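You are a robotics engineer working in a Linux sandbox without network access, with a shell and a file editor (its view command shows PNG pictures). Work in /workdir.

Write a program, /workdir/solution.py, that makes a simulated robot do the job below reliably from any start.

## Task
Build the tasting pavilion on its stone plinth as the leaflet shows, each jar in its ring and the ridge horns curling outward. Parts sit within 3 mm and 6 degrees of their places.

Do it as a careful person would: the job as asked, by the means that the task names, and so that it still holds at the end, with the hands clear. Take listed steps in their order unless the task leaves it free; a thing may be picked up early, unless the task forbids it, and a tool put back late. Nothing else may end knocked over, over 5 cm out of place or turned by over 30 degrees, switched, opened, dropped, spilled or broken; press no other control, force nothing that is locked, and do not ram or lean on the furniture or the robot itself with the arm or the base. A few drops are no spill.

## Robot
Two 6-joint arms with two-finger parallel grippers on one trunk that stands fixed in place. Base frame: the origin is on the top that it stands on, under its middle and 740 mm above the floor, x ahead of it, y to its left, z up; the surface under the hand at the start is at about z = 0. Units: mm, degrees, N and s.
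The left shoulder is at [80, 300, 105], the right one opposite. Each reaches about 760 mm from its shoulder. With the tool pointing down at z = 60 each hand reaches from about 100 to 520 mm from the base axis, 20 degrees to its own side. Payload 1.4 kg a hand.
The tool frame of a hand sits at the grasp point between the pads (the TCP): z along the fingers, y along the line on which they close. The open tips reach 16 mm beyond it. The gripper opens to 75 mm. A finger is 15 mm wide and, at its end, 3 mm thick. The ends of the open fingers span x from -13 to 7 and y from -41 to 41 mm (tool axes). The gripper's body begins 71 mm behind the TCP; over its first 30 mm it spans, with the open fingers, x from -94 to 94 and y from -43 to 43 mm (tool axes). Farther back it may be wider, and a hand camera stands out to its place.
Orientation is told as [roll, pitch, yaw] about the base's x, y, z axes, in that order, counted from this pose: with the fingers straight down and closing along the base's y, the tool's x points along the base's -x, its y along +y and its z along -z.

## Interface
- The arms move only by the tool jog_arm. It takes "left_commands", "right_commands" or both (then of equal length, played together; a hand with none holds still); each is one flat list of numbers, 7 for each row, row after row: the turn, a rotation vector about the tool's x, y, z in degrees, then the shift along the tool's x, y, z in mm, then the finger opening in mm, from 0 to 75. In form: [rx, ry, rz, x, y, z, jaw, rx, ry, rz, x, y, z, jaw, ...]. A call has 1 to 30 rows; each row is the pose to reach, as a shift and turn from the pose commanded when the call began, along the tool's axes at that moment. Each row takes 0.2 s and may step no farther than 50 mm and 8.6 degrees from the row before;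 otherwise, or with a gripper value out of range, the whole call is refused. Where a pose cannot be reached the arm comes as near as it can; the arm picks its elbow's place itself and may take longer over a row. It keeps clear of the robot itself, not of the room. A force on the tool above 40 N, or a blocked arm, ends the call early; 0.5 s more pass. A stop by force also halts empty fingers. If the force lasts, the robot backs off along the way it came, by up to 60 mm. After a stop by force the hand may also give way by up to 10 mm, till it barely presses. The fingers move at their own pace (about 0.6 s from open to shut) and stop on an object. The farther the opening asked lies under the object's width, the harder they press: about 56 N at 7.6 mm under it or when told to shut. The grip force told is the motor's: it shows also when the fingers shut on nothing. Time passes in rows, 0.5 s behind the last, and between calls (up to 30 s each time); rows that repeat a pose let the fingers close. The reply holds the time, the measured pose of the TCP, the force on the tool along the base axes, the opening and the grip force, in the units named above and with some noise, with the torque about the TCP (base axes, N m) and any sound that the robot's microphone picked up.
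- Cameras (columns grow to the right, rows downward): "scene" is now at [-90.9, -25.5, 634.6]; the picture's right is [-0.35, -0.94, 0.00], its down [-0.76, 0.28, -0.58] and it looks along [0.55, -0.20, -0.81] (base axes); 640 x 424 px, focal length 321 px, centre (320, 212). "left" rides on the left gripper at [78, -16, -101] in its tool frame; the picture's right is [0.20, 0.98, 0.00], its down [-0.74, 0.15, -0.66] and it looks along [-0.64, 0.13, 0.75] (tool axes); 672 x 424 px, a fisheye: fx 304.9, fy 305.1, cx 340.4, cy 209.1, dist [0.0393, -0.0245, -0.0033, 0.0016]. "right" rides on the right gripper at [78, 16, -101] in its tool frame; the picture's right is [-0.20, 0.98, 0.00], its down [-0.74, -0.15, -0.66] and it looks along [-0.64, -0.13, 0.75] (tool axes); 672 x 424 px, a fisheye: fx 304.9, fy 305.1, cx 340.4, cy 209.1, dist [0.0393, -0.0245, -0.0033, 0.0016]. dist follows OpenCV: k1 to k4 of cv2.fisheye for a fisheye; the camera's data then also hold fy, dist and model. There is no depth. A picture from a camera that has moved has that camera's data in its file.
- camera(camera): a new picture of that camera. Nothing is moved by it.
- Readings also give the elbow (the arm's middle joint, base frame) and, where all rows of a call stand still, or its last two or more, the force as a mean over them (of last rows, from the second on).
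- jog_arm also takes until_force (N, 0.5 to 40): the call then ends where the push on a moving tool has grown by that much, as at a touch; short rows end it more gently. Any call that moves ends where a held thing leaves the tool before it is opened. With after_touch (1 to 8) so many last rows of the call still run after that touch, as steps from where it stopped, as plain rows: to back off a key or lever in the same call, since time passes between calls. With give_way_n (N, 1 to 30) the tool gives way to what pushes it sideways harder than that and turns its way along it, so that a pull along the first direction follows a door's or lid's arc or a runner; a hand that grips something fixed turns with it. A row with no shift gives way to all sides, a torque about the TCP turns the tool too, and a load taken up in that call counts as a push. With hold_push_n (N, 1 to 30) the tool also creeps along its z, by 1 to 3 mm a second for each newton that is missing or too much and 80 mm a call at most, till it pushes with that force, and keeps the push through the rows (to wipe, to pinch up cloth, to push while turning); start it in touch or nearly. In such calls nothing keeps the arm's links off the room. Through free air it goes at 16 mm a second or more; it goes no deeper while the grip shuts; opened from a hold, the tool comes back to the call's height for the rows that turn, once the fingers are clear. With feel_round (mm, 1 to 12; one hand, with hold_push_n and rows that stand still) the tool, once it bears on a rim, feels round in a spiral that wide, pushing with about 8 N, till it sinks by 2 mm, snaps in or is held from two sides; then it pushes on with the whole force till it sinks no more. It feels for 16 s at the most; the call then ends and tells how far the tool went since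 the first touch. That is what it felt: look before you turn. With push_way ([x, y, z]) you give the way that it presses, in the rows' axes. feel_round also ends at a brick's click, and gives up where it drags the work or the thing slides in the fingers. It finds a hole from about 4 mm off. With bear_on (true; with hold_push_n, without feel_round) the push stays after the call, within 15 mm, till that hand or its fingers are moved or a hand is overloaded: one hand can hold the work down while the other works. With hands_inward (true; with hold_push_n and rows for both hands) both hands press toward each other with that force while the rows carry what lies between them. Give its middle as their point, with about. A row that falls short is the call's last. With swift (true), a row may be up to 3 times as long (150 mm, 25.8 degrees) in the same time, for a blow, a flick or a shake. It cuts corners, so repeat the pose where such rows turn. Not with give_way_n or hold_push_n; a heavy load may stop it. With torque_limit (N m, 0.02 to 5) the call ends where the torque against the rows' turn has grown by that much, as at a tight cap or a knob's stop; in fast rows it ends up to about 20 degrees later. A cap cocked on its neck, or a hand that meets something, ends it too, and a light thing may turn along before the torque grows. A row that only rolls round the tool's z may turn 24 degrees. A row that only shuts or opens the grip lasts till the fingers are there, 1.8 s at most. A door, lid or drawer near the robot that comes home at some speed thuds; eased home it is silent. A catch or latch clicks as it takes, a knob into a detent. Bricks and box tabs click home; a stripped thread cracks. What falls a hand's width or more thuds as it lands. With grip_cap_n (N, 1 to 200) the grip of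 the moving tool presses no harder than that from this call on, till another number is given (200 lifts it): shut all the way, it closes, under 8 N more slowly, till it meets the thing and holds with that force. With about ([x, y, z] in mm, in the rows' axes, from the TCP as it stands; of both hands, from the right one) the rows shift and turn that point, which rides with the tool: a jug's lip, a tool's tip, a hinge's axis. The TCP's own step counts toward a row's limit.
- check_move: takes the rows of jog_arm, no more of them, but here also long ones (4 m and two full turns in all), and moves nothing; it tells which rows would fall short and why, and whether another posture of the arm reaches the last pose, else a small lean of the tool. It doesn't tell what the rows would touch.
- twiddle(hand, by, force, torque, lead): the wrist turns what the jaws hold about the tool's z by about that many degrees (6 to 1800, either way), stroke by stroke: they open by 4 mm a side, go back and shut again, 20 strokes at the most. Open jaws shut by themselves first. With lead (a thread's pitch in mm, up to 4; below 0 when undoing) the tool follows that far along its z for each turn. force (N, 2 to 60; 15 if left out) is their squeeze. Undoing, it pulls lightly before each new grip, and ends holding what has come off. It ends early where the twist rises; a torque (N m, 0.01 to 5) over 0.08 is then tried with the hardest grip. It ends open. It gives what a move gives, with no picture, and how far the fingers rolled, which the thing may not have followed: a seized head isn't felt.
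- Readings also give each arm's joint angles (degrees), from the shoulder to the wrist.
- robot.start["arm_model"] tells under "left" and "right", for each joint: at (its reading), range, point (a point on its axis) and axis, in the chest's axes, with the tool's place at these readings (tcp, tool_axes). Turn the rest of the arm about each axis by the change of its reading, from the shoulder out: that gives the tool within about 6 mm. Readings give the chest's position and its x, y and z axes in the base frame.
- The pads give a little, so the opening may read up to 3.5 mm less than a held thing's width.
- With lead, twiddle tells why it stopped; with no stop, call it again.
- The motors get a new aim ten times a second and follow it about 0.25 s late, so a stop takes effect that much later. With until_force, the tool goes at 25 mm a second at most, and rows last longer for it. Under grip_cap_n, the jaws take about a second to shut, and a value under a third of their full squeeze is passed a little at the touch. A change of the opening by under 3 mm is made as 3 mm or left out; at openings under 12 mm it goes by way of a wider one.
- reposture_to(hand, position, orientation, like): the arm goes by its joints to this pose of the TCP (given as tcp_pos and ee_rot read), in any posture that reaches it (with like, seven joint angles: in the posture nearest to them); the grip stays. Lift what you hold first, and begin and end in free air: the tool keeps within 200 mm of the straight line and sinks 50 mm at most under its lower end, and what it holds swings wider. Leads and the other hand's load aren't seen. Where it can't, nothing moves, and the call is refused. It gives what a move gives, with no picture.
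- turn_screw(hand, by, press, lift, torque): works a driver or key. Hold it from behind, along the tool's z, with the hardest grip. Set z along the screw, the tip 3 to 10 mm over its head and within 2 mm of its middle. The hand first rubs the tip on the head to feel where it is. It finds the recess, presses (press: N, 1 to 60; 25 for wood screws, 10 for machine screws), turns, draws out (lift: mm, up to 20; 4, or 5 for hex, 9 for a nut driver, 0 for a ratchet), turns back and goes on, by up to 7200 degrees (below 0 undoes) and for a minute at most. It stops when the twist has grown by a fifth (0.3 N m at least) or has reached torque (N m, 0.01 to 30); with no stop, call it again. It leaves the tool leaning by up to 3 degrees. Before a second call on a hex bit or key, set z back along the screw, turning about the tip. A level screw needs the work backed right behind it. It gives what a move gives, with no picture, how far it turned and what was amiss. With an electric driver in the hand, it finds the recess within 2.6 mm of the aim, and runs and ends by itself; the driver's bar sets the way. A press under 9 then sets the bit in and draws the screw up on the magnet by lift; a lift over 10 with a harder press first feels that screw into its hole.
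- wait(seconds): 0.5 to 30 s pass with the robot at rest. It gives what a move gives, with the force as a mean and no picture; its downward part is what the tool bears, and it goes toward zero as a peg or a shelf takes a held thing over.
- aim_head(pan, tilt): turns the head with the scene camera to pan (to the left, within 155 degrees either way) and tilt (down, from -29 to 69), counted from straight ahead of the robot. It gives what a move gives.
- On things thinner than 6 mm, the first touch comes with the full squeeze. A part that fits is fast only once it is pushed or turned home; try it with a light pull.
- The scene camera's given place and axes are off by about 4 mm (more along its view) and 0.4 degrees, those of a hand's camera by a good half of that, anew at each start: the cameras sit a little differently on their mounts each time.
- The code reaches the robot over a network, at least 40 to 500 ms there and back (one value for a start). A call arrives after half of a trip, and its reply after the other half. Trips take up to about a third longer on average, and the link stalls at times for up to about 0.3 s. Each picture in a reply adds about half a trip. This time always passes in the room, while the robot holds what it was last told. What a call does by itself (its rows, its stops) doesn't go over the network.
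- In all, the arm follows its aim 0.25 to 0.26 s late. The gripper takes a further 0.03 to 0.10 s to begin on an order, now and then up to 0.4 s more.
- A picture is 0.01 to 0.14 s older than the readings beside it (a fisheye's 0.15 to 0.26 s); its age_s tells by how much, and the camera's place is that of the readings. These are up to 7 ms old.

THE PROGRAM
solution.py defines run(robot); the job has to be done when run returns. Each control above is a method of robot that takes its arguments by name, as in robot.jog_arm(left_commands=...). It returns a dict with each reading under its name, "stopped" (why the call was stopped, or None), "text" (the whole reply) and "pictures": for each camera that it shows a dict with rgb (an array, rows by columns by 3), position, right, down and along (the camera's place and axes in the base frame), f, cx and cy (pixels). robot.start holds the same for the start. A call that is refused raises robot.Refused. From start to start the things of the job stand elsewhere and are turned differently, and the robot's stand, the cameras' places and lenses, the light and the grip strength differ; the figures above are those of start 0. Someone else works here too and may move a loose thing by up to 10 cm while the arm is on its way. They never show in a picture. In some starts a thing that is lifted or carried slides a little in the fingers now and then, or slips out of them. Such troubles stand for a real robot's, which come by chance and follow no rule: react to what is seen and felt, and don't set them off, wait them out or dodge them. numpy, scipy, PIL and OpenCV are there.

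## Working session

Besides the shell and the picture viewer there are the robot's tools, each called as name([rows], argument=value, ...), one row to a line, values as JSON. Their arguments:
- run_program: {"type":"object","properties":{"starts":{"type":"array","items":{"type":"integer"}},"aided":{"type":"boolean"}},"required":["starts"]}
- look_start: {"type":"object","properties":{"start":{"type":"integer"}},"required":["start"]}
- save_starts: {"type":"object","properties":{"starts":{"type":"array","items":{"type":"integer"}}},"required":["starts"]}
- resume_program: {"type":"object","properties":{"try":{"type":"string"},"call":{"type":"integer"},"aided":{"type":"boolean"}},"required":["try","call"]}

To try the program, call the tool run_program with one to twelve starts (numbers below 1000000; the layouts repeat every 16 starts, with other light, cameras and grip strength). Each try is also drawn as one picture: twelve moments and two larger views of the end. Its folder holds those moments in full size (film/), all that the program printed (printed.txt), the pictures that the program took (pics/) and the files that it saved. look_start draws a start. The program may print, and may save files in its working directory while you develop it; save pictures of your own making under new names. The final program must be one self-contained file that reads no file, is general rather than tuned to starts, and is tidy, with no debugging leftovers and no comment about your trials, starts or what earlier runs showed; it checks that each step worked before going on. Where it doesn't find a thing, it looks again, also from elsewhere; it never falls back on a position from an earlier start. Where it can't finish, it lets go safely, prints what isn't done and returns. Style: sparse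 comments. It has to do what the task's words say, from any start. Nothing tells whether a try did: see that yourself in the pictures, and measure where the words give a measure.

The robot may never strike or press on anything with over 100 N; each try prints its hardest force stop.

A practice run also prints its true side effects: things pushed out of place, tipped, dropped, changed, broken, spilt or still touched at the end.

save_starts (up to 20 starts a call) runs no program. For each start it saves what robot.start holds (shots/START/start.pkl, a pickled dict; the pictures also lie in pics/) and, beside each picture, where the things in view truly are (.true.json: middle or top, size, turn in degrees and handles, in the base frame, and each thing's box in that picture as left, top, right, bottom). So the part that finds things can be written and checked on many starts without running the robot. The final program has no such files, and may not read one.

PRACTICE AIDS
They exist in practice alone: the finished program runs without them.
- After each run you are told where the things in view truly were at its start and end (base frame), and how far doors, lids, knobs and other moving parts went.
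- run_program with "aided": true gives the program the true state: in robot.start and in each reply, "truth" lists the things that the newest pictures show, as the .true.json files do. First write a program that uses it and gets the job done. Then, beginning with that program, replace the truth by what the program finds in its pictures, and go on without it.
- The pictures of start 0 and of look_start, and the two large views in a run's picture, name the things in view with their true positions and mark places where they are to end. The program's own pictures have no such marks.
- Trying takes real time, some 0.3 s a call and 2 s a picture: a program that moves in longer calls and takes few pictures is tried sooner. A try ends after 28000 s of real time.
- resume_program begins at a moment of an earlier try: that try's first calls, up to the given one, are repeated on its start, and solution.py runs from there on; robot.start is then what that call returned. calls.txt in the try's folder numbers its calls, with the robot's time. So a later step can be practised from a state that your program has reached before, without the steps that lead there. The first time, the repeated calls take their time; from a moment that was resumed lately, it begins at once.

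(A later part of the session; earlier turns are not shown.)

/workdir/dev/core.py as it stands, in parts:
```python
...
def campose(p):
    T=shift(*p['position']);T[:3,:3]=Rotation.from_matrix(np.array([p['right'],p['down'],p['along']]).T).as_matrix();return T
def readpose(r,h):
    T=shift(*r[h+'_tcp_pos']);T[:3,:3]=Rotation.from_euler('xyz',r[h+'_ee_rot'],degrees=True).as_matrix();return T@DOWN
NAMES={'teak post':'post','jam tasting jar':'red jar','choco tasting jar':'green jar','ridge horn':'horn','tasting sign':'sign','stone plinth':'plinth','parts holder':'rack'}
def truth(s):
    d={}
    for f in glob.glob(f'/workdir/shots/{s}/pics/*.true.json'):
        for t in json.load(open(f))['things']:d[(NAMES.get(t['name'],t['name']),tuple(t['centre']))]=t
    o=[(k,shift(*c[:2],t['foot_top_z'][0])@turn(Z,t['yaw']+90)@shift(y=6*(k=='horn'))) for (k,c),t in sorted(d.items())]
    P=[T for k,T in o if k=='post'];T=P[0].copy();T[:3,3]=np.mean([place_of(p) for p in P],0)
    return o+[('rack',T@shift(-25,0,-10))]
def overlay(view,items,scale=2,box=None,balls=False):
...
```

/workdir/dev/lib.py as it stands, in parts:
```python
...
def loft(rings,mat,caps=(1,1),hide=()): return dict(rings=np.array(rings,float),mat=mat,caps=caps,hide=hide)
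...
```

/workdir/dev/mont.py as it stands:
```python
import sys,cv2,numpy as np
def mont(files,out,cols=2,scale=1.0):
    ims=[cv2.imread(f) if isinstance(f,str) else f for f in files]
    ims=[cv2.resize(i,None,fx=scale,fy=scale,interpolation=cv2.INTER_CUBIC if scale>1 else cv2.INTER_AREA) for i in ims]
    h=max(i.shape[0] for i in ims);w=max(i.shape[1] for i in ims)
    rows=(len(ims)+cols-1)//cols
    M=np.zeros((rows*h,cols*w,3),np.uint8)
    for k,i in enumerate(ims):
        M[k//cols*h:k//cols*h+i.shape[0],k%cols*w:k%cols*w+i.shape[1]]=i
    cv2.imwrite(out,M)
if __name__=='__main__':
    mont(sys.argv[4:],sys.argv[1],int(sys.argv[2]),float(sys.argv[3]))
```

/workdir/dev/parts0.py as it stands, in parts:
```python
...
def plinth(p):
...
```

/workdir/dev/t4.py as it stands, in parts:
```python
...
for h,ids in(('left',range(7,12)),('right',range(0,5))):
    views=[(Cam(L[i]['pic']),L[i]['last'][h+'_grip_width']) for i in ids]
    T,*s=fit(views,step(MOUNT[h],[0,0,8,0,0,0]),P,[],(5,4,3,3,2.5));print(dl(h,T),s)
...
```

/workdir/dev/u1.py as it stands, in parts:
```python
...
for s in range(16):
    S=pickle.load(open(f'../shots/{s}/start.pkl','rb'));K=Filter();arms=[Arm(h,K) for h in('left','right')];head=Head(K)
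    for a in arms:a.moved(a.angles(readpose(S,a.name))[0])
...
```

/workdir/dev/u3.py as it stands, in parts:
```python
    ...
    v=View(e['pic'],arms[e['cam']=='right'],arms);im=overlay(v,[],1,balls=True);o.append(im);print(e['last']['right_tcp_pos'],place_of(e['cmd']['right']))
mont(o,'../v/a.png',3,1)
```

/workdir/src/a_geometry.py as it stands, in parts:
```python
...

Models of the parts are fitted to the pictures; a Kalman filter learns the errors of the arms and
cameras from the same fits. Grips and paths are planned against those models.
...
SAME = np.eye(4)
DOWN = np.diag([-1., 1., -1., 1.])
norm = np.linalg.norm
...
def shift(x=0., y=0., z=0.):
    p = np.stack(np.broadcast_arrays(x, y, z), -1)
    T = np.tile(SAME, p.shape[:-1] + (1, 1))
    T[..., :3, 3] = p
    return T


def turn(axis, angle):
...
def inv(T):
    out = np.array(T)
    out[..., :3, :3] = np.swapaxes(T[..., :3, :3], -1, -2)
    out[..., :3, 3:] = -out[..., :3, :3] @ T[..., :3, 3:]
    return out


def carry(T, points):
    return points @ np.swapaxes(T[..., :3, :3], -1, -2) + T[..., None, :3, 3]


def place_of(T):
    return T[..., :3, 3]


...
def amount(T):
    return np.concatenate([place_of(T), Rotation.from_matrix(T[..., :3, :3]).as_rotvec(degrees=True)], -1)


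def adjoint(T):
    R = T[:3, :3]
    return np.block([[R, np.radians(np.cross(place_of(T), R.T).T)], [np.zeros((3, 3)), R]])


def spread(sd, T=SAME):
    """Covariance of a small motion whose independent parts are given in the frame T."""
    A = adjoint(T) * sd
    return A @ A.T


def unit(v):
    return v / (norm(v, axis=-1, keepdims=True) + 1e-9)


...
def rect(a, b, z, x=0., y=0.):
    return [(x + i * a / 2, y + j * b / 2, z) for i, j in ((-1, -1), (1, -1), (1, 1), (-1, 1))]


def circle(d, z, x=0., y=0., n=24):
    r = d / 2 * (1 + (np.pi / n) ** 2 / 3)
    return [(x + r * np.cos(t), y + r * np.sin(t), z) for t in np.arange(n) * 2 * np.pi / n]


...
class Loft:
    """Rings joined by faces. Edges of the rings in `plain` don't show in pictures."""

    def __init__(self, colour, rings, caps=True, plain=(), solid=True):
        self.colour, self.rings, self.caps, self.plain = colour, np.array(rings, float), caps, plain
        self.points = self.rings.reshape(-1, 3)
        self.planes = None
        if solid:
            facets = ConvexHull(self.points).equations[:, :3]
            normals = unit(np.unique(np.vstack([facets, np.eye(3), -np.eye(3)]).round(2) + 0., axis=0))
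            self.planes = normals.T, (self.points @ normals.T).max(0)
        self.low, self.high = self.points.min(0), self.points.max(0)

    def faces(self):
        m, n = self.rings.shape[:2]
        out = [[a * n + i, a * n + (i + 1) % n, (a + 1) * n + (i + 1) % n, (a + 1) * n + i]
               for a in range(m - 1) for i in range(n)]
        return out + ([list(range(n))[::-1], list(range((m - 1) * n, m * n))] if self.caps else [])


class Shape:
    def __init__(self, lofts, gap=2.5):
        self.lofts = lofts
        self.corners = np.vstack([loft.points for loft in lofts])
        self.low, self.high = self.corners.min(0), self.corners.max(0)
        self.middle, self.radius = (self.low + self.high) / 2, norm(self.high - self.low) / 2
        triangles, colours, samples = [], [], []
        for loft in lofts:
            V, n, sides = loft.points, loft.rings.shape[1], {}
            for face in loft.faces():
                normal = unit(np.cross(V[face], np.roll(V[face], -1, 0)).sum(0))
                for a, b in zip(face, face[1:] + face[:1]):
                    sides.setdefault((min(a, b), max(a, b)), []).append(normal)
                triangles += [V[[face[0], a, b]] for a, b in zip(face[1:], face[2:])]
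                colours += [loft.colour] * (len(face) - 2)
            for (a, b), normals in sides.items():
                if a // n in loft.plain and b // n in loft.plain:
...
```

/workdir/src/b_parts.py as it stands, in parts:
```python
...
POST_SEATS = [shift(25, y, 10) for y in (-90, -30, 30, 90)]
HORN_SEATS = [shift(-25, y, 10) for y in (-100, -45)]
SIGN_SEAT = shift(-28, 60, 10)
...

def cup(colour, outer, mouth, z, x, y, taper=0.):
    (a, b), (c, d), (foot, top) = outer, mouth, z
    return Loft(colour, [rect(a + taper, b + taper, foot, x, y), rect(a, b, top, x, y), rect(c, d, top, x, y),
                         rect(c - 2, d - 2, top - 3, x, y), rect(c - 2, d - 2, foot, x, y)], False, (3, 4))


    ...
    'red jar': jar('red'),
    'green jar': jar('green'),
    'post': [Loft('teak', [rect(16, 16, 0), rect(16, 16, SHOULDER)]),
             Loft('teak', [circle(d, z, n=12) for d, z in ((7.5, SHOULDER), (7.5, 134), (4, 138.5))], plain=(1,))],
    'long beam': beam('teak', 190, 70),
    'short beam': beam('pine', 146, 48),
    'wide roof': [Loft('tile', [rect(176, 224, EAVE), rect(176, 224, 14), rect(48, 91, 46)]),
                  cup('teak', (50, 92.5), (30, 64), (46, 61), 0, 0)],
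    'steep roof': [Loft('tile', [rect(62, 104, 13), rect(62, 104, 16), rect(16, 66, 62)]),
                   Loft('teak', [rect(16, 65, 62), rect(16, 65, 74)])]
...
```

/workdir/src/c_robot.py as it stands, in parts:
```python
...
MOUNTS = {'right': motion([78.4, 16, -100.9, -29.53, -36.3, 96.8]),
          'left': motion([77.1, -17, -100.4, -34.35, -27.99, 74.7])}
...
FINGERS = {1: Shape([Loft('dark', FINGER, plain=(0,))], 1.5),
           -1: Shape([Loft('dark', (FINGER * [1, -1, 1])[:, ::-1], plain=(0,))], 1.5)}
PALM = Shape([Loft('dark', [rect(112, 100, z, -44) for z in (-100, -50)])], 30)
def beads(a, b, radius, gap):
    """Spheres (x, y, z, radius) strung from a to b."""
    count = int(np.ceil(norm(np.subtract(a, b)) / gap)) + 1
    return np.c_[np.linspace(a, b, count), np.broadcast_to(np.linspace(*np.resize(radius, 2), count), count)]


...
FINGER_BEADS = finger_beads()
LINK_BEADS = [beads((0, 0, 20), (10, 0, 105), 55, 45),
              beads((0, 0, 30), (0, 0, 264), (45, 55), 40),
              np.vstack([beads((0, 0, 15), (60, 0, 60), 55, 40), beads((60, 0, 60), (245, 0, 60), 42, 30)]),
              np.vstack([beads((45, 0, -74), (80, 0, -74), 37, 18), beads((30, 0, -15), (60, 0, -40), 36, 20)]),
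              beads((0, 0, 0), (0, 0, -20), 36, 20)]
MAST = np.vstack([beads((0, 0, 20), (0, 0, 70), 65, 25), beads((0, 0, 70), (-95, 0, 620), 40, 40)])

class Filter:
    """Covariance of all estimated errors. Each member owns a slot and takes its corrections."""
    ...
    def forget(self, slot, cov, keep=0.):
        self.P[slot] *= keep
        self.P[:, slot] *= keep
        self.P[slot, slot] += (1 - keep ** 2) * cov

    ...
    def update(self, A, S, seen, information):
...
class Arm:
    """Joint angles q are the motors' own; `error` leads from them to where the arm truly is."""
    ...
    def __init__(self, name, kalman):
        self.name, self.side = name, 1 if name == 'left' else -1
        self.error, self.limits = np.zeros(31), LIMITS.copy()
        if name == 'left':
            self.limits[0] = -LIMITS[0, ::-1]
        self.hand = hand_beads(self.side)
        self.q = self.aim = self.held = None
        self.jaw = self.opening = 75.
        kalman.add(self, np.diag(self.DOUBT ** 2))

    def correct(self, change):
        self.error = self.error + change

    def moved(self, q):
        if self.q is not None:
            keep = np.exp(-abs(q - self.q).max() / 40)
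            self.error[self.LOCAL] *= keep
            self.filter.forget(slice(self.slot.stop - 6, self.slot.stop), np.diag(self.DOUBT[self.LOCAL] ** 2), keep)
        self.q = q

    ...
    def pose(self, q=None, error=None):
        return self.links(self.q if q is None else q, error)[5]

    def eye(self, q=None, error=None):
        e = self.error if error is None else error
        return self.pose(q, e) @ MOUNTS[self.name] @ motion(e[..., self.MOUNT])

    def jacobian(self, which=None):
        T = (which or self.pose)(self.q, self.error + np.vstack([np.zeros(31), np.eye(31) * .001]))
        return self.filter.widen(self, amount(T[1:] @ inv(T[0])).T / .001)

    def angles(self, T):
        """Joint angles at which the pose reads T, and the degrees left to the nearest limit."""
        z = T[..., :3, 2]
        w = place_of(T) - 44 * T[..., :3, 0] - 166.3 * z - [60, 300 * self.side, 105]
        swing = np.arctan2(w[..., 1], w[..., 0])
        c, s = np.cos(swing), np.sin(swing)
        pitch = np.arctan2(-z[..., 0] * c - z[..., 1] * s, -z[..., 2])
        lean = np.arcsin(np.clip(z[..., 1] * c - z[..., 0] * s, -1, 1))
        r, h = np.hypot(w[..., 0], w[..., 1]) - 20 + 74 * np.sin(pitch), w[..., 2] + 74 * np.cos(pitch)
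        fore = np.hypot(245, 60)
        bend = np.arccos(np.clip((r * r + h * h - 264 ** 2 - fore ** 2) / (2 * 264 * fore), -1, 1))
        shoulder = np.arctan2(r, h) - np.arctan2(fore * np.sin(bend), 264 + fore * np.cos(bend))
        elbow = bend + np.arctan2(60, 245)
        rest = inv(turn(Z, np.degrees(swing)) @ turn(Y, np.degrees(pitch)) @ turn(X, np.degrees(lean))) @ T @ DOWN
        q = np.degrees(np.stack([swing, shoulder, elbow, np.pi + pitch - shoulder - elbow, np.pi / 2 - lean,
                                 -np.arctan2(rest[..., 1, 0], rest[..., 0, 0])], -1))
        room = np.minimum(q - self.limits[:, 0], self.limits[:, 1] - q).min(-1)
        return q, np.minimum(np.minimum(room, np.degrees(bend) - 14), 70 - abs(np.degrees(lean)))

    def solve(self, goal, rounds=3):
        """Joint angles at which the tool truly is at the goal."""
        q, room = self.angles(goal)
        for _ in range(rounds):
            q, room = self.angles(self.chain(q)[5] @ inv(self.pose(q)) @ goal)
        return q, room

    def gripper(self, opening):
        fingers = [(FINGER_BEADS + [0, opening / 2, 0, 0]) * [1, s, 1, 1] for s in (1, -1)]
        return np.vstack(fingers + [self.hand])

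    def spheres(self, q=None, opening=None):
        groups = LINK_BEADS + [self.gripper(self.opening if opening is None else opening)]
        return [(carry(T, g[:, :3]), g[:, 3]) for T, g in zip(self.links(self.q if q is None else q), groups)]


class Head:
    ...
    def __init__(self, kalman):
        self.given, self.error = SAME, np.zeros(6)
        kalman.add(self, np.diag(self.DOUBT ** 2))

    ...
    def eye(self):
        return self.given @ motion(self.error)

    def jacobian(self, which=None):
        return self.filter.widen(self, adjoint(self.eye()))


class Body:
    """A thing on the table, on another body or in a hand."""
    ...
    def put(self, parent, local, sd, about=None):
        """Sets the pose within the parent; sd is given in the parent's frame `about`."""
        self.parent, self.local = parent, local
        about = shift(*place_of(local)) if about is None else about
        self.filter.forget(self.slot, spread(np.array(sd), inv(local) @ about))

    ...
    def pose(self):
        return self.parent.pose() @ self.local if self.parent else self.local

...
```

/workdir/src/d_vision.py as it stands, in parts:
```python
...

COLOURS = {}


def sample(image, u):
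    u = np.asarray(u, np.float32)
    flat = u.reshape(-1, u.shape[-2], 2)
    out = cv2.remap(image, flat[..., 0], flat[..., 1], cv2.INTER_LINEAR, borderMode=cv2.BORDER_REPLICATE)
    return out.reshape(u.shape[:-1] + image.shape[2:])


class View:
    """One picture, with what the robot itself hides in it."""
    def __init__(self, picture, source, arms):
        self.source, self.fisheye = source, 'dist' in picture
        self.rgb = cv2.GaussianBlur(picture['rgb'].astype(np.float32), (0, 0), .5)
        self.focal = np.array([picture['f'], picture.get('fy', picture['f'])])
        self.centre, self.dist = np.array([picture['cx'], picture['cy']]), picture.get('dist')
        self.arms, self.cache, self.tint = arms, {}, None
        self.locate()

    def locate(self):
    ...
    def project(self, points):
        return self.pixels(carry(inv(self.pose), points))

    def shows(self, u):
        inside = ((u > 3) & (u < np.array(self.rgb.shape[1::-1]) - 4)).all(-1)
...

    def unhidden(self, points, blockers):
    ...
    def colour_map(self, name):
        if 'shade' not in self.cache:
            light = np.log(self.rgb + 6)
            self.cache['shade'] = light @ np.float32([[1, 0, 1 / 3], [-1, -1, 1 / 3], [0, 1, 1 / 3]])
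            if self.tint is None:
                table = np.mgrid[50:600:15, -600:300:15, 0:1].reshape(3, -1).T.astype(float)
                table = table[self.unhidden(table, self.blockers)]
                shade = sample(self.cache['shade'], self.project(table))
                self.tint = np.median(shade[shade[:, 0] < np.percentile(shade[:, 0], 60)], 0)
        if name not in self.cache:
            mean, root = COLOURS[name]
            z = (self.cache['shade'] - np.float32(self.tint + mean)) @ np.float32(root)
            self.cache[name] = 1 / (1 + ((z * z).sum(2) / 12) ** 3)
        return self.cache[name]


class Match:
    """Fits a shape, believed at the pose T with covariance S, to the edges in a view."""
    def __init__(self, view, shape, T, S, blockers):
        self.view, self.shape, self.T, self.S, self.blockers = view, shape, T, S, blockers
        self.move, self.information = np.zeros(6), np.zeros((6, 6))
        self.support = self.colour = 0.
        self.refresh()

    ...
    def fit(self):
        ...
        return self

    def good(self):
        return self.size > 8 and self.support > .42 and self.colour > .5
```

View /workdir/v/a.png

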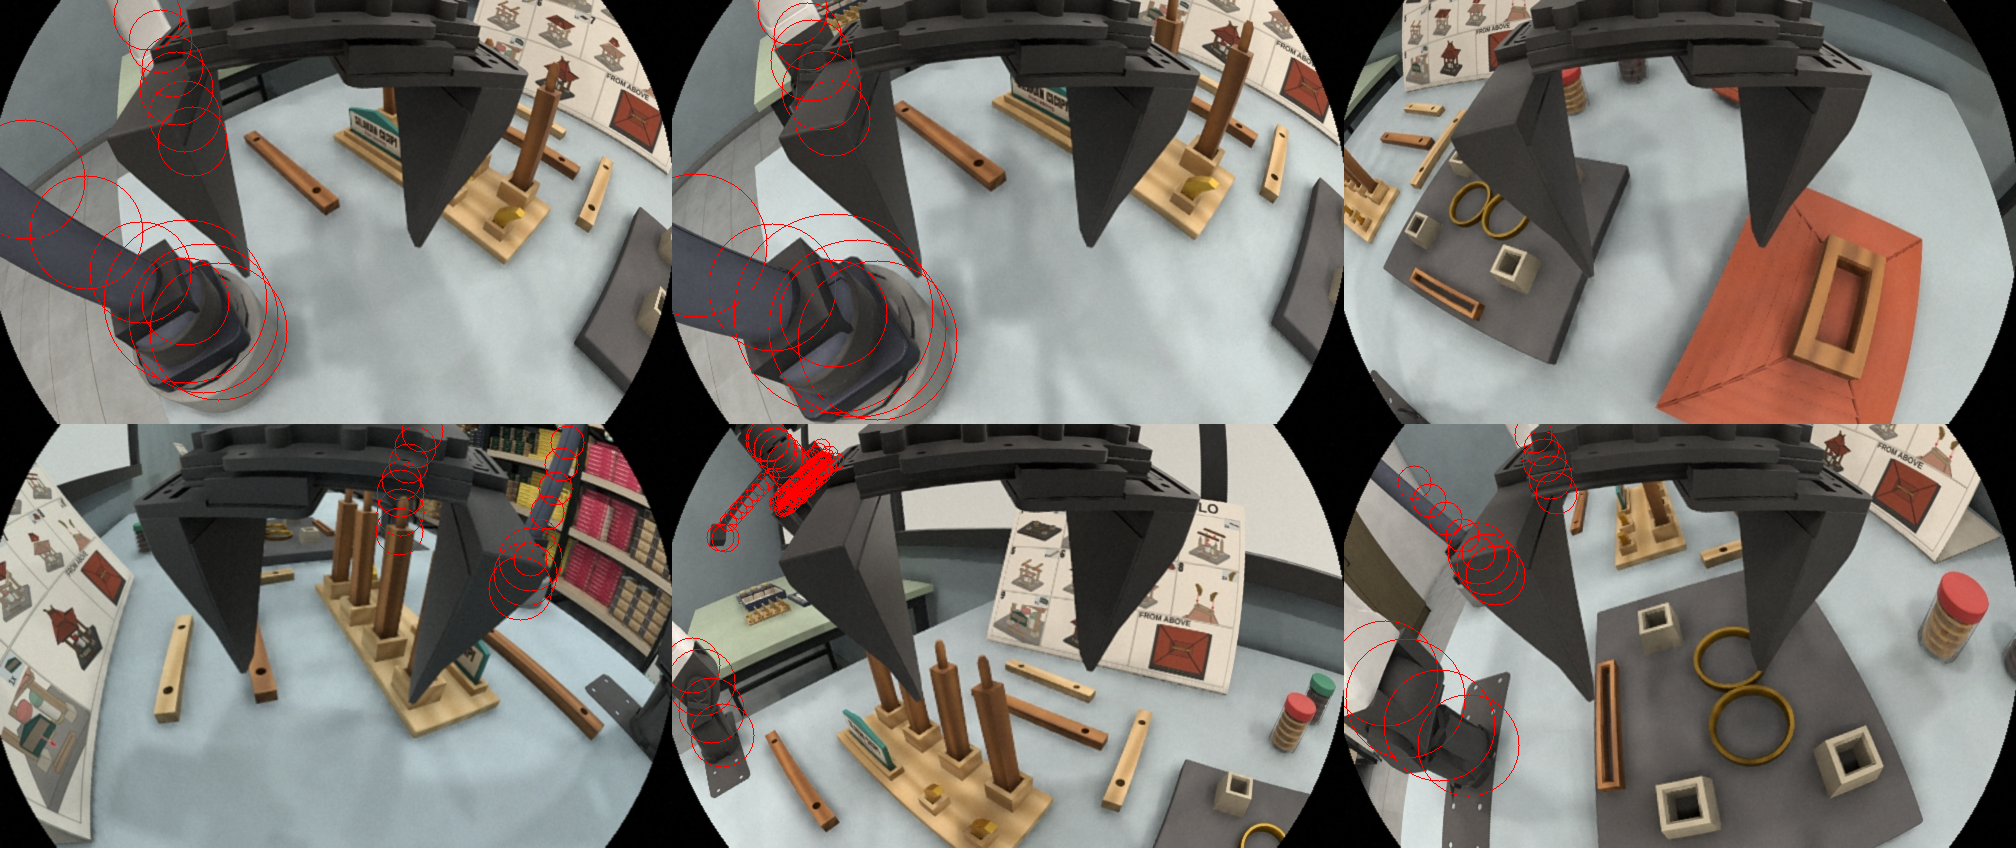

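```bash
cd /workdir/src
python - <<'E'
import re
s=open('c_robot.py').read()
s=s.replace("MAST = np.vstack([beads((0, 0, 20), (0, 0, 70), 65, 25), beads((0, 0, 70), (-95, 0, 620), 40, 40)])",
"MAST = np.vstack([beads((0, 0, 15), (0, 0, 65), 58, 25), beads((0, 0, 90), (-170, 0, 620), 32, 30)])")
s=s.replace("LINK_BEADS = [beads((0, 0, 20), (10, 0, 105), 55, 45),","LINK_BEADS = [beads((0, 0, 20), (10, 0, 105), 52, 30),")
s=s.replace("beads((0, 0, 30), (0, 0, 264), (45, 55), 40),","np.vstack([beads((0, 0, 30), (0, 0, 200), 44, 35), beads((0, 0, 225), (0, 0, 264), 60, 40)]),")
s=s.replace("beads((0, 0, 15), (60, 0, 60), 55, 40)","beads((0, 0, 15), (60, 0, 60), 60, 40)")
s=s.replace('''    def angles(self, T):
        """Joint angles at which the pose reads T, and the degrees left to the nearest limit."""''','''    def angles(self, T, offsets=0.):
        """Joint angles at which the pose reads T, and the degrees left to the nearest limit."""''')
s=s.replace("-np.arctan2(rest[..., 1, 0], rest[..., 0, 0])], -1))\n","-np.arctan2(rest[..., 1, 0], rest[..., 0, 0])], -1)) - offsets\n")
s=s.replace('''    def solve(self, goal, rounds=3):
        """Joint angles at which the tool truly is at the goal."""
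        q, room = self.angles(goal)
''','''    def solve(self, goal, rounds=2):
        """Joint angles at which the tool truly is at the goal."""
        q, room = self.angles(goal, self.error[self.JOINTS])
''')
open('c_robot.py','w').write(s)
s=open('a_geometry.py').read()
s=s.replace('''    """Rings joined by faces. Edges of the rings in `plain` don't show in pictures."""''','''    """Rings joined by faces. The rings in `plain` show no edges; a loft of no colour doesn't show at all."""''')
s=s.replace('''        for loft in lofts:
            V, n, sides''','''        for loft in (loft for loft in lofts if loft.colour):
            V, n, sides''')
open('a_geometry.py','w').write(s)
s=open('b_parts.py').read()
s=s.replace("def cup(colour, outer, mouth, z, x, y, taper=0.):","def cup(colour, outer, mouth, z, x, y, taper=0., solid=True):")
s=s.replace("rect(c - 2, d - 2, foot, x, y)], False, (3, 4))","rect(c - 2, d - 2, foot, x, y)], False, (3, 4), solid)")
s=s.replace("""cup('teak', (50, 92.5), (30, 64), (46, 61), 0, 0)],""","""cup('teak', (50, 92.5), (30, 64), (46, 61), 0, 0, solid=False)]
    + [Loft(None, [rect(a, b, z, s * x, s * y) for z in (46, 61)])
       for a, b, x, y in ((10, 92.5, 20, 0), (50, 14, 0, 39.2)) for s in (-1, 1)],""")
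open('b_parts.py','w').write(s)
s=open('d_vision.py').read()
s=s.replace("COLOURS = {}\n",'''# Each material lies along a line in (log red/green, log blue/green), counted from the table's tint:
# the line's ends, its width and the range of log brightness.
COLOURS = {'table': ((-.03, .02), (.02, -.01), .05, (-.7, .5)),
           'stone': ((.05, 0), (.11, -.04), .06, (-1.6, -.3)),
           'sand': ((.11, -.12), (.17, -.24), .07, (-1.8, .5)),
           'paper': ((.08, -.06), (.12, -.12), .05, (-.6, .7)),
           'pine': ((.18, -.23), (.33, -.5), .065, (-1.5, .6)),
           'teak': ((.33, -.29), (.5, -.58), .075, (-2.2, .1)),
           'gold': ((.28, -.55), (.45, -1.2), .13, (-2, .3)),
           'tile': ((.56, -.24), (.76, -.35), .11, (-1.8, .2)),
           'red': ((.5, -.03), (1.1, -.1), .11, (-1.8, .3)),
           'green': ((-.25, -.14), (-.65, -.3), .11, (-1.8, .2)),
           'teal': ((-.65, -.1), (.11, -.12), .09, (-2, .6))}
''')
s=s.replace('''            mean, root = COLOURS[name]
            z = (self.cache['shade'] - np.float32(self.tint + mean)) @ np.float32(root)
            self.cache[name] = 1 / (1 + ((z * z).sum(2) / 12) ** 3)
''','''            start, end, width, (dark, bright) = COLOURS[name]
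            shade = self.cache['shade'] - np.float32(self.tint + [*start, 0])
            line = np.float32(end) - np.float32(start)
            off = shade[..., :2] - (shade[..., :2] @ line / (line @ line)).clip(0, 1)[..., None] * line
            glare = shade[..., 2] - shade[..., 2].clip(dark, bright)
            self.cache[name] = 1 / (1 + ((off * off).sum(2) / width ** 2 + (glare / .15) ** 2) ** 3)
''')
s=s.replace('''            if self.tint is None:
                table = np.mgrid[50:600:15, -600:300:15, 0:1].reshape(3, -1).T.astype(float)
                table = table[self.unhidden(table, self.blockers)]
                shade = sample(self.cache['shade'], self.project(table))
                self.tint = np.median(shade[shade[:, 0] < np.percentile(shade[:, 0], 60)], 0)
''','''            table = np.mgrid[50:560:12, -600:260:12, 0:1].reshape(3, -1).T.astype(float)
            table = table[self.unhidden(table, self.blockers)]
            if len(table) > 150:
                shade = sample(self.cache['shade'], self.project(table))
                shade = shade[(shade[:, 2] > np.median(shade[:, 2]) - .3) & (shade[:, 0] > -.4)]
                self.source.tints.append(np.median(shade[shade[:, 0] < np.percentile(shade[:, 0], 50)], 0))
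            self.tint = np.median(self.source.tints or [(-.08, .02, 5.1)], 0)
''')
s=s.replace("self.arms, self.cache, self.tint = arms, {}, None","self.arms, self.cache = arms, {}")
open('d_vision.py','w').write(s)
s=open('c_robot.py').read()
s=s.replace("        self.q = self.aim = self.held = None\n        self.jaw = self.opening = 75.\n","        self.q = self.aim = self.held = None\n        self.jaw = self.opening = 75.\n        self.tints = []\n")
s=s.replace("        self.given, self.error = SAME, np.zeros(6)\n","        self.name, self.given, self.error, self.tints = 'scene', SAME, np.zeros(6), []\n")
s=s.replace("self.gripper(self.opening if opening is None else opening)","self.gripper(self.jaw if opening is None else opening)")
s=s.replace('''    def correct(self, change):
        if self.local is not None:''','''    def loosen(self, sd):
        self.filter.P[self.slot, self.slot] += self.doubt(sd)

    def doubt(self, sd):
        """Covariance of a slide and a turn on whatever the body stands on."""
        return spread(np.array([sd[0], sd[0], 0, 0, 0, sd[1]]), inv(self.local) @ shift(*place_of(self.local)))

    def correct(self, change):
        if self.local is not None:''')
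open('c_robot.py','w').write(s)
E
cat >> d_vision.py <<'E'
CELL = 3.
GRID = np.mgrid[-60:840:CELL, -840:540:CELL].transpose(1, 2, 0)


class Evidence:
    """What colours a set of views shows in level planes over the table, where nothing known covers it."""

    def __init__(self, views, blockers):
        self.views, self.masks, self.cache = views, [], {}
        for view in views:
            mask = np.zeros(view.rgb.shape[:2], np.uint8)
            cv2.circle(mask, view.centre.astype(int), 322 if view.fisheye else 999, 1, -1)
            outlines = [carry(T, loft.points + (np.roll(loft.points, k, 0) - loft.points) / 2)
                        for shape, T in view.blockers + blockers for loft in shape.lofts for k in (0, 1)]
            outlines = [np.vstack(pair) for pair in zip(outlines[::2], outlines[1::2])]
            ball = np.vstack([np.eye(3), -np.eye(3), unit(np.array(list(itertools.product((-1, 1), repeat=3))))])
            for points in outlines + [c + r * 1.1 * ball for c, r in zip(*view.balls)]:
                points = carry(inv(view.pose), points)
                if points[:, 2].min() > 0:
                    cv2.fillConvexPoly(mask, cv2.convexHull(view.pixels(points).clip(-9999, 9999).astype(np.int32)), 0)
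            self.masks.append(mask.astype(np.float32))

    def plane(self, name, z):
        """From -1 (surely another colour) over 0 (unseen) to 1."""
        if z not in self.cache:
            points = np.dstack([GRID, np.full(GRID.shape[:2], z)])
            pixels = [view.project(points) for view in self.views]
            self.cache[z] = [(u, sample(mask, u) * view.shows(u))
                             for u, mask, view in zip(pixels, self.masks, self.views)]
        if (name, z) not in self.cache:
            total = sum(seen * (2 * sample(view.colour_map(name), u) - 1)
                        for view, (u, seen) in zip(self.views, self.cache[z]))
            self.cache[name, z] = total / np.maximum(sum(seen for _, seen in self.cache[z]), 1)
        return self.cache[name, z]

    def candidates(self, pieces, rest, period, allowed, count=5):
        """The likeliest poses of pieces (shape, pose) that lie together on the table as `rest` tells."""
        points, names = [], []
        for shape, T in pieces:
            up = (carry(rest @ T, shape.skin + shape.facing) - carry(rest @ T, shape.skin))[:, 2] > -.1
            for name in set(shape.colour) & set(COLOURS):
                i = np.flatnonzero(up & (shape.colour == name))
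                i = i[:max(8, 70 * len(i) // up.sum()) // (1 if T is pieces[0][1] else 6)]
                points += list(carry(rest @ T, shape.skin[i] - 1.5 * shape.facing[i]))
                names += [name] * len(i)
        inside = len(points)
        hull = ConvexHull(carry(rest, pieces[0][0].corners)[:, :2])
        corners = hull.points[hull.vertices]
        sides = np.roll(corners, -1, 0) - corners
        ends = np.cumsum(norm(sides, axis=1))
        for s in (np.arange(36) + .5) / 36 * ends[-1]:
            i = np.searchsorted(ends, s)
            along = unit(sides[i])
            points.append([*(corners[i] + sides[i] - along * (ends[i] - s) + 7 * along[::-1] * [1, -1]), 0])
            names.append('table')
        points = np.array(points)
        weights = np.where(np.arange(len(points)) < inside, .7 / inside, .3 / 36)
        level = 6 if points[:, 2].max() < 100 else 20
        planes = [self.plane(name, level * round(z / level)) for name, z in zip(names, points[:, 2])]
        reach = norm(points[:, :2], axis=1).max()
        pad = int(reach / CELL) + 2
        rows, cols = np.nonzero(allowed)
        r0, r1, c0, c1 = rows.min(), rows.max() + 1, cols.min(), cols.max() + 1
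        padded = {id(p): np.pad(p, pad).astype(np.float32) for p in planes}
        yaws = np.arange(*period, min(15, 400 / reach))
        scores = np.zeros((len(yaws), r1 - r0, c1 - c0), np.float32)
        for score, yaw in zip(scores, yaws):
            cells = np.rint(carry(turn(Z, yaw), points)[:, :2] / CELL).astype(int) + pad
            for (i, j), plane, weight in zip(cells, planes, weights):
                cv2.scaleAdd(padded[id(plane)][r0 + i:r1 + i, c0 + j:c1 + j], weight, score, score)
        best, which, out = np.where(allowed[r0:r1, c0:c1], scores.max(0), -1), scores.argmax(0), []
        for _ in range(count):
            i, j = np.unravel_index(best.argmax(), best.shape)
            out.append((best[i, j], shift(*GRID[r0 + i, c0 + j]) @ turn(Z, yaws[which[i, j]]) @ rest))
            best[max(i - 4, 0):i + 5, max(j - 4, 0):j + 5] = -1
        return out


E
cat > e_world.py <<'E'
# ---------------------------------------------------------------- what is where

ON_TABLE = np.array([1, 1, .05, .03, .03, 1])
IN_SEAT = np.array([.6, .6, .2, .6, .6, 2.5])
PERIODS = {'plinth': (0, 360), 'rack': (0, 360), 'leaflet': (-60, 60), 'red jar': (0, 1), 'green jar': (0, 1),
           'long beam': (0, 180), 'short beam': (0, 180), 'wide roof': (0, 180), 'steep roof': (0, 180)}


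class World:
    def __init__(self, robot):
        self.robot, self.filter = robot, Filter()
        self.arms = [Arm(name, self.filter) for name in ('right', 'left')]
        self.head = Head(self.filter)
        kinds = ['plinth', 'rack', 'leaflet', 'wide roof', 'steep roof', 'red jar', 'green jar', 'sign']
        kinds += ['long beam', 'short beam', 'horn'] * 2 + ['post'] * 4
        self.bodies = [Body(kind, self.filter) for kind in kinds]
        self.plinth, self.rack, self.leaflet = self.bodies[:3]
        for kind, seats in ('post', POST_SEATS), ('horn', HORN_SEATS), ('sign', [SIGN_SEAT]):
            for body, seat in zip(self.all(kind), seats):
                body.put(self.rack, seat, IN_SEAT)
        self.pictures = dict(robot.start['pictures'])
        self.read(robot.start)

    def all(self, kind):
        return [body for body in self.bodies if body.kind == kind]

    def other(self, arm):
        return self.arms[arm is self.arms[0]]

    def read(self, reply):
        self.reply = reply
        for arm in self.arms:
            T = shift(*reply[arm.name + '_tcp_pos'])
            T[:3, :3] = Rotation.from_euler('xyz', reply[arm.name + '_ee_rot'], degrees=True).as_matrix()
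            arm.moved(arm.angles(T @ DOWN)[0])
            arm.jaw = reply[arm.name + '_grip_width']

    def shapes(self, *without):
        return [(body.shape, body.pose()) for body in self.bodies if body.known() and body not in without]

    def picture(self, source, picture=None):
        picture = picture or self.robot.camera(camera=source.name)['pictures'][source.name]
        T = shift(*picture['position'])
        T[:3, :3] = Rotation.from_matrix(np.transpose([picture[k] for k in ('right', 'down', 'along')])).as_matrix()
        if source is not self.head:
            source.moved(source.angles(T @ inv(MOUNTS[source.name]))[0])
        else:
            if norm(amount(inv(source.given) @ T)[3:]) > 2:
                self.filter.forget(source.slot, np.diag(source.DOUBT ** 2), .9)
            source.given = T
        return View(picture, source, self.arms)

    def belief(self, view, T, jacobian, shape):
        """How a shape's pose in the view hangs on the filter's errors, and its covariance."""
        A = adjoint(inv(T)) @ (jacobian - view.source.jacobian(view.source.eye))
        noise = spread(np.repeat([.12, .05 + 6 / shape.radius], 3), shift(*shape.middle))
        return A, A @ self.filter.P @ A.T + noise

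    def match(self, view, body, extra=0.):
        A, S = self.belief(view, body.pose(), body.jacobian(), body.shape)
        return Match(view, body.shape, body.pose(), S + extra, view.blockers + self.shapes(body)).fit(), A

    def learn(self, view, match, A):
        self.filter.update(A, match.S, match.move, match.information)
        view.locate()

    def measure(self, view, body):
        """Fits the body; where it isn't as believed, tries it as nudged."""
        match, A = self.match(view, body)
        if match.size > 12 and body is not self.plinth and not (match.good() and match.surprise() < 4):
            again, _ = self.match(view, body, body.nudge())
            if again.good() and again.support > match.support - .02 and again.surprise() < 4:
                self.filter.P[body.slot, body.slot] += body.nudge()
                match = again
        if match.good() and match.surprise() < 6:
            self.learn(view, match, A)
            match.used = True
        return match

    def look(self, source, first=(), picture=None):
        view = self.picture(source, picture)
        known = [body for body in self.bodies if body.known()]
        known.sort(key=lambda body: (body not in first, body is not self.plinth, -body.shape.radius))
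        view.matches = {body: self.measure(view, body) for body in known if body in first or not view.fisheye
                        or norm(place_of(body.pose()) - place_of(view.pose)) < 520}
        return view

    def fit_fingers(self, view):
        arm = view.source
        for side, shape in FINGERS.items():
            T = arm.pose() @ shift(y=side * arm.jaw / 2)
            A, S = self.belief(view, T, arm.jacobian(), shape)
            match = Match(view, shape, T, S, [(PALM, arm.pose() @ shift(z=4))]).fit()
            if match.support > .55 and match.surprise() < 5:
                self.learn(view, match, A)

    def find(self, body, views, near=None, within=160.):
        """Looks for a thing that lies on the table, and takes the best fit if it is a good one."""
        before = body.parent, body.local
        body.parent = body.local = None
        evidence = Evidence(views, self.shapes())
        reach = np.min([norm(GRID - (60, y), axis=2) for y in (-300, 300)], 0)
        allowed = (reach < 820) & (reach > 70) & (GRID[..., 0] > 20) & (norm(GRID, axis=2) > 70)
        if near is not None:
            allowed &= norm(GRID - near[:2], axis=2) < within
        pieces = [(body.shape, SAME)] + [(b.shape, b.local) for b in self.bodies if b.parent is body]
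        found = [c for rest, period in rests(body.kind) for c in evidence.candidates(pieces, rest, period, allowed)]
        best = 0, None
        for score, T in sorted(found, key=lambda c: -c[0])[:5]:
            if score > .1:
                body.put(None, T, ON_TABLE * [5, 5, 1, 1, 1, 4])
                matches = [m for m in (self.match(view, body)[0] for view in views) if m.size > 8]
                merit = score + max((m.support + m.colour for m in matches if m.good()), default=-9)
                if merit > best[0]:
                    best = merit, T
        if best[1] is None:
            body.parent, body.local = before[0], None
            return False
        body.put(None, best[1], ON_TABLE * [5, 5, 1, 1, 1, 4])
        for view in views:
            self.measure(view, body)
        return True


def rests(kind):
    return [(SAME, PERIODS[kind])]


E
python - <<'E'
s=open('d_vision.py').read()
s=s.replace("        self.support = self.colour = 0.\n","        self.support, self.colour, self.used = 0., 0., False\n")
s=s.replace('''    def good(self):''','''    def surprise(self):
        return np.sqrt(self.move @ np.linalg.solve(self.S, self.move))

    def good(self):''')
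open('d_vision.py','w').write(s)
s=open('c_robot.py').read()
a=s.index("    def loosen(self");b=s.index("    def correct(self, change):\n        if self.local")
s=s[:a]+'''    def nudge(self):
        """Covariance of a push on the table, a wobble in a seat or a slide in the fingers."""
        about = SAME if isinstance(self.parent, Arm) else shift(*place_of(self.local))
        sd = ([5, 5, 0, 0, 0, 4] if self.parent is None else [5, .6, 5, 2, 9, 2] if isinstance(self.parent, Arm)
              else [1.5, 1.5, 3, 3, 3, 3])
        return spread(np.array(sd), inv(self.local) @ about)

'''+s[b:]
open('c_robot.py','w').write(s)
E
cd ../dev; cat > u4.py <<'E'
from core import *
class R:pass
o=[]
for s in range(16):
    r=R();r.start=pickle.load(open(f'../shots/{s}/start.pkl','rb'));W=World(r);t=time.time()
    v=W.picture(W.head,r.start['pictures']['scene']);tr=truth(s);st=[]
    for b in W.bodies:
        if b.parent:continue
        if W.find(b,[v]):
            e=[norm(place_of(T)-place_of(b.pose())) for k,T in tr if k==b.kind];m=W.match(v,b)[0]
            st.append(f'{b.kind[:3]} {min(e,default=-1):.0f} ({m.support:.2f},{m.colour:.2f})')
        else:st.append(b.kind[:3]+' -')
    print(s,round(time.time()-t,1),*st,place_of(W.plinth.pose()) if s in(6,11) else '',place_of(W.leaflet.pose()) if W.leaflet.known() else '')
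    o.append(overlay(v,W.shapes(),1))
mont(o,'../v/a.png',4,.78)
E
python u4.py
```

```text
0 4.5 pli 5 (0.77,0.87) rac 7 (0.74,0.96) lea - wid 11 (0.61,0.89) ste - red 8 (0.70,0.83) gre - lon 8 (0.80,0.78) sho 5 (0.79,0.89) lon 6 (0.79,0.79) sho 7 (0.77,0.81)  
1 4.4 pli 4 (0.78,0.89) rac 5 (0.75,0.95) lea -1 (0.53,0.84) wid 3 (0.68,0.95) ste - red - gre - lon 4 (0.79,0.77) sho 4 (0.78,0.82) lon 8 (0.78,0.65) sho 6 (0.78,0.90)  [629.15 -30.98  -0.  ]
2 4.5 pli 5 (0.79,0.88) rac 4 (0.75,0.95) lea - wid 22 (0.52,0.71) ste - red - gre 4 (0.71,0.83) lon 5 (0.80,0.82) sho 5 (0.79,0.85) lon 4 (0.79,0.81) sho 5 (0.77,0.90)  
3 4.6 pli 22 (0.74,0.84) rac 20 (0.72,0.97) lea - wid 24 (0.69,0.92) ste - red 25 (0.70,0.70) gre - lon 22 (0.78,0.90) sho 23 (0.75,0.84) lon 22 (0.79,0.72) sho 22 (0.76,0.82)  
4 4.6 pli 4 (0.78,0.90) rac 5 (0.76,0.94) lea - wid 9 (0.73,0.97) ste 9 (0.76,0.85) red - gre 10 (0.70,0.87) lon 8 (0.80,0.89) sho 10 (0.79,0.88) lon 9 (0.80,0.76) sho 9 (0.79,0.88)  
5 4.5 pli 10 (0.80,0.85) rac 11 (0.77,0.94) lea -1 (0.47,0.84) wid 11 (0.73,0.95) ste 6 (0.78,0.87) red - gre - lon 10 (0.79,0.78) sho 8 (0.78,0.84) lon 9 (0.80,0.88) sho 7 (0.78,0.84)  [645.52  34.04  -0.  ]
6 4.4 pli -1 (0.77,0.87) rac 7 (0.74,0.96) lea 26 (0.43,0.82) wid 11 (0.53,0.84) ste 3 (0.76,0.80) red 2 (0.78,0.78) gre 6 (0.74,0.89) lon 17 (0.75,0.73) sho 5 (0.79,0.80) lon 7 (0.80,0.65) sho 4 (0.79,0.80) [ 311.24 -201.92    0.  ] [633.59 151.67  -0.  ]
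7 4.8 pli 7 (0.79,0.89) rac 6 (0.75,0.94) lea -1 (0.56,0.81) wid 8 (0.66,0.90) ste 26 (0.74,0.98) red - gre - lon 11 (0.80,0.82) sho 12 (0.78,0.82) lon 11 (0.79,0.81) sho 12 (0.80,0.89)  [622.32 -31.43  -0.  ]
8 4.5 pli 7 (0.79,0.86) rac 8 (0.78,0.92) lea - wid 24 (0.52,0.85) ste - red - gre - lon 8 (0.79,0.90) sho 6 (0.79,0.84) lon 6 (0.80,0.79) sho 6 (0.79,0.74)  
9 4.5 pli 4 (0.77,0.88) rac 4 (0.75,0.98) lea - wid 6 (0.62,0.89) ste 4 (0.73,0.83) red - gre 4 (0.73,0.96) lon 2 (0.78,0.68) sho 1 (0.78,0.87) lon 2 (0.78,0.75) sho 2 (0.77,0.81)  
10 4.5 pli 13 (0.78,0.85) rac 10 (0.75,0.95) lea -1 (0.44,0.87) wid 9 (0.50,0.82) ste 9 (0.76,0.85) red 9 (0.73,0.83) gre - lon 8 (0.79,0.76) sho 8 (0.79,0.80) lon 9 (0.78,0.75) sho 225 (0.73,0.81)  [641.63  40.9   -0.  ]
11 4.5 pli -1 (0.77,0.91) rac 3 (0.73,0.95) lea 33 (0.42,0.84) wid 6 (0.63,0.91) ste 7 (0.69,0.86) red - gre - lon 5 (0.78,0.68) sho 7 (0.77,0.89) lon 6 (0.77,0.72) sho 8 (0.76,0.78) [ 257.05 -243.66    0.  ] [513. 114.   0.]
12 4.2 pli 1 (0.80,0.90) rac 1 (0.76,0.94) lea -1 (0.47,0.85) wid 6 (0.69,0.96) ste 7 (0.73,0.73) red - gre 2 (0.76,1.00) lon 3 (0.80,0.89) sho 306 (0.76,0.80) lon 3 (0.80,0.78) sho 307 (0.76,0.79)  [624.35  38.46  -0.  ]
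13 4.2 pli 5 (0.76,0.88) rac 3 (0.73,0.95) lea -1 (0.45,0.87) wid 7 (0.65,0.89) ste - red 124 (0.52,1.00) gre - lon 3 (0.80,0.66) sho 4 (0.77,0.87) lon 3 (0.78,0.73) sho 6 (0.77,0.79)  [613.2  -68.11   0.  ]
14 4.0 pli 5 (0.78,0.87) rac 5 (0.76,0.96) lea - wid 9 (0.67,0.84) ste 2 (0.74,0.82) red 1 (0.74,0.84) gre - lon 2 (0.81,0.77) sho 2 (0.77,0.86) lon 3 (0.79,0.75) sho 2 (0.79,0.84)  
15 4.1 pli 4 (0.78,0.86) rac 3 (0.75,0.95) lea - wid 23 (0.59,0.91) ste 3 (0.75,0.92) red 2 (0.67,0.84) gre - lon 2 (0.80,0.77) sho 1 (0.78,0.80) lon 2 (0.80,0.77) sho 2 (0.77,0.85)  
```

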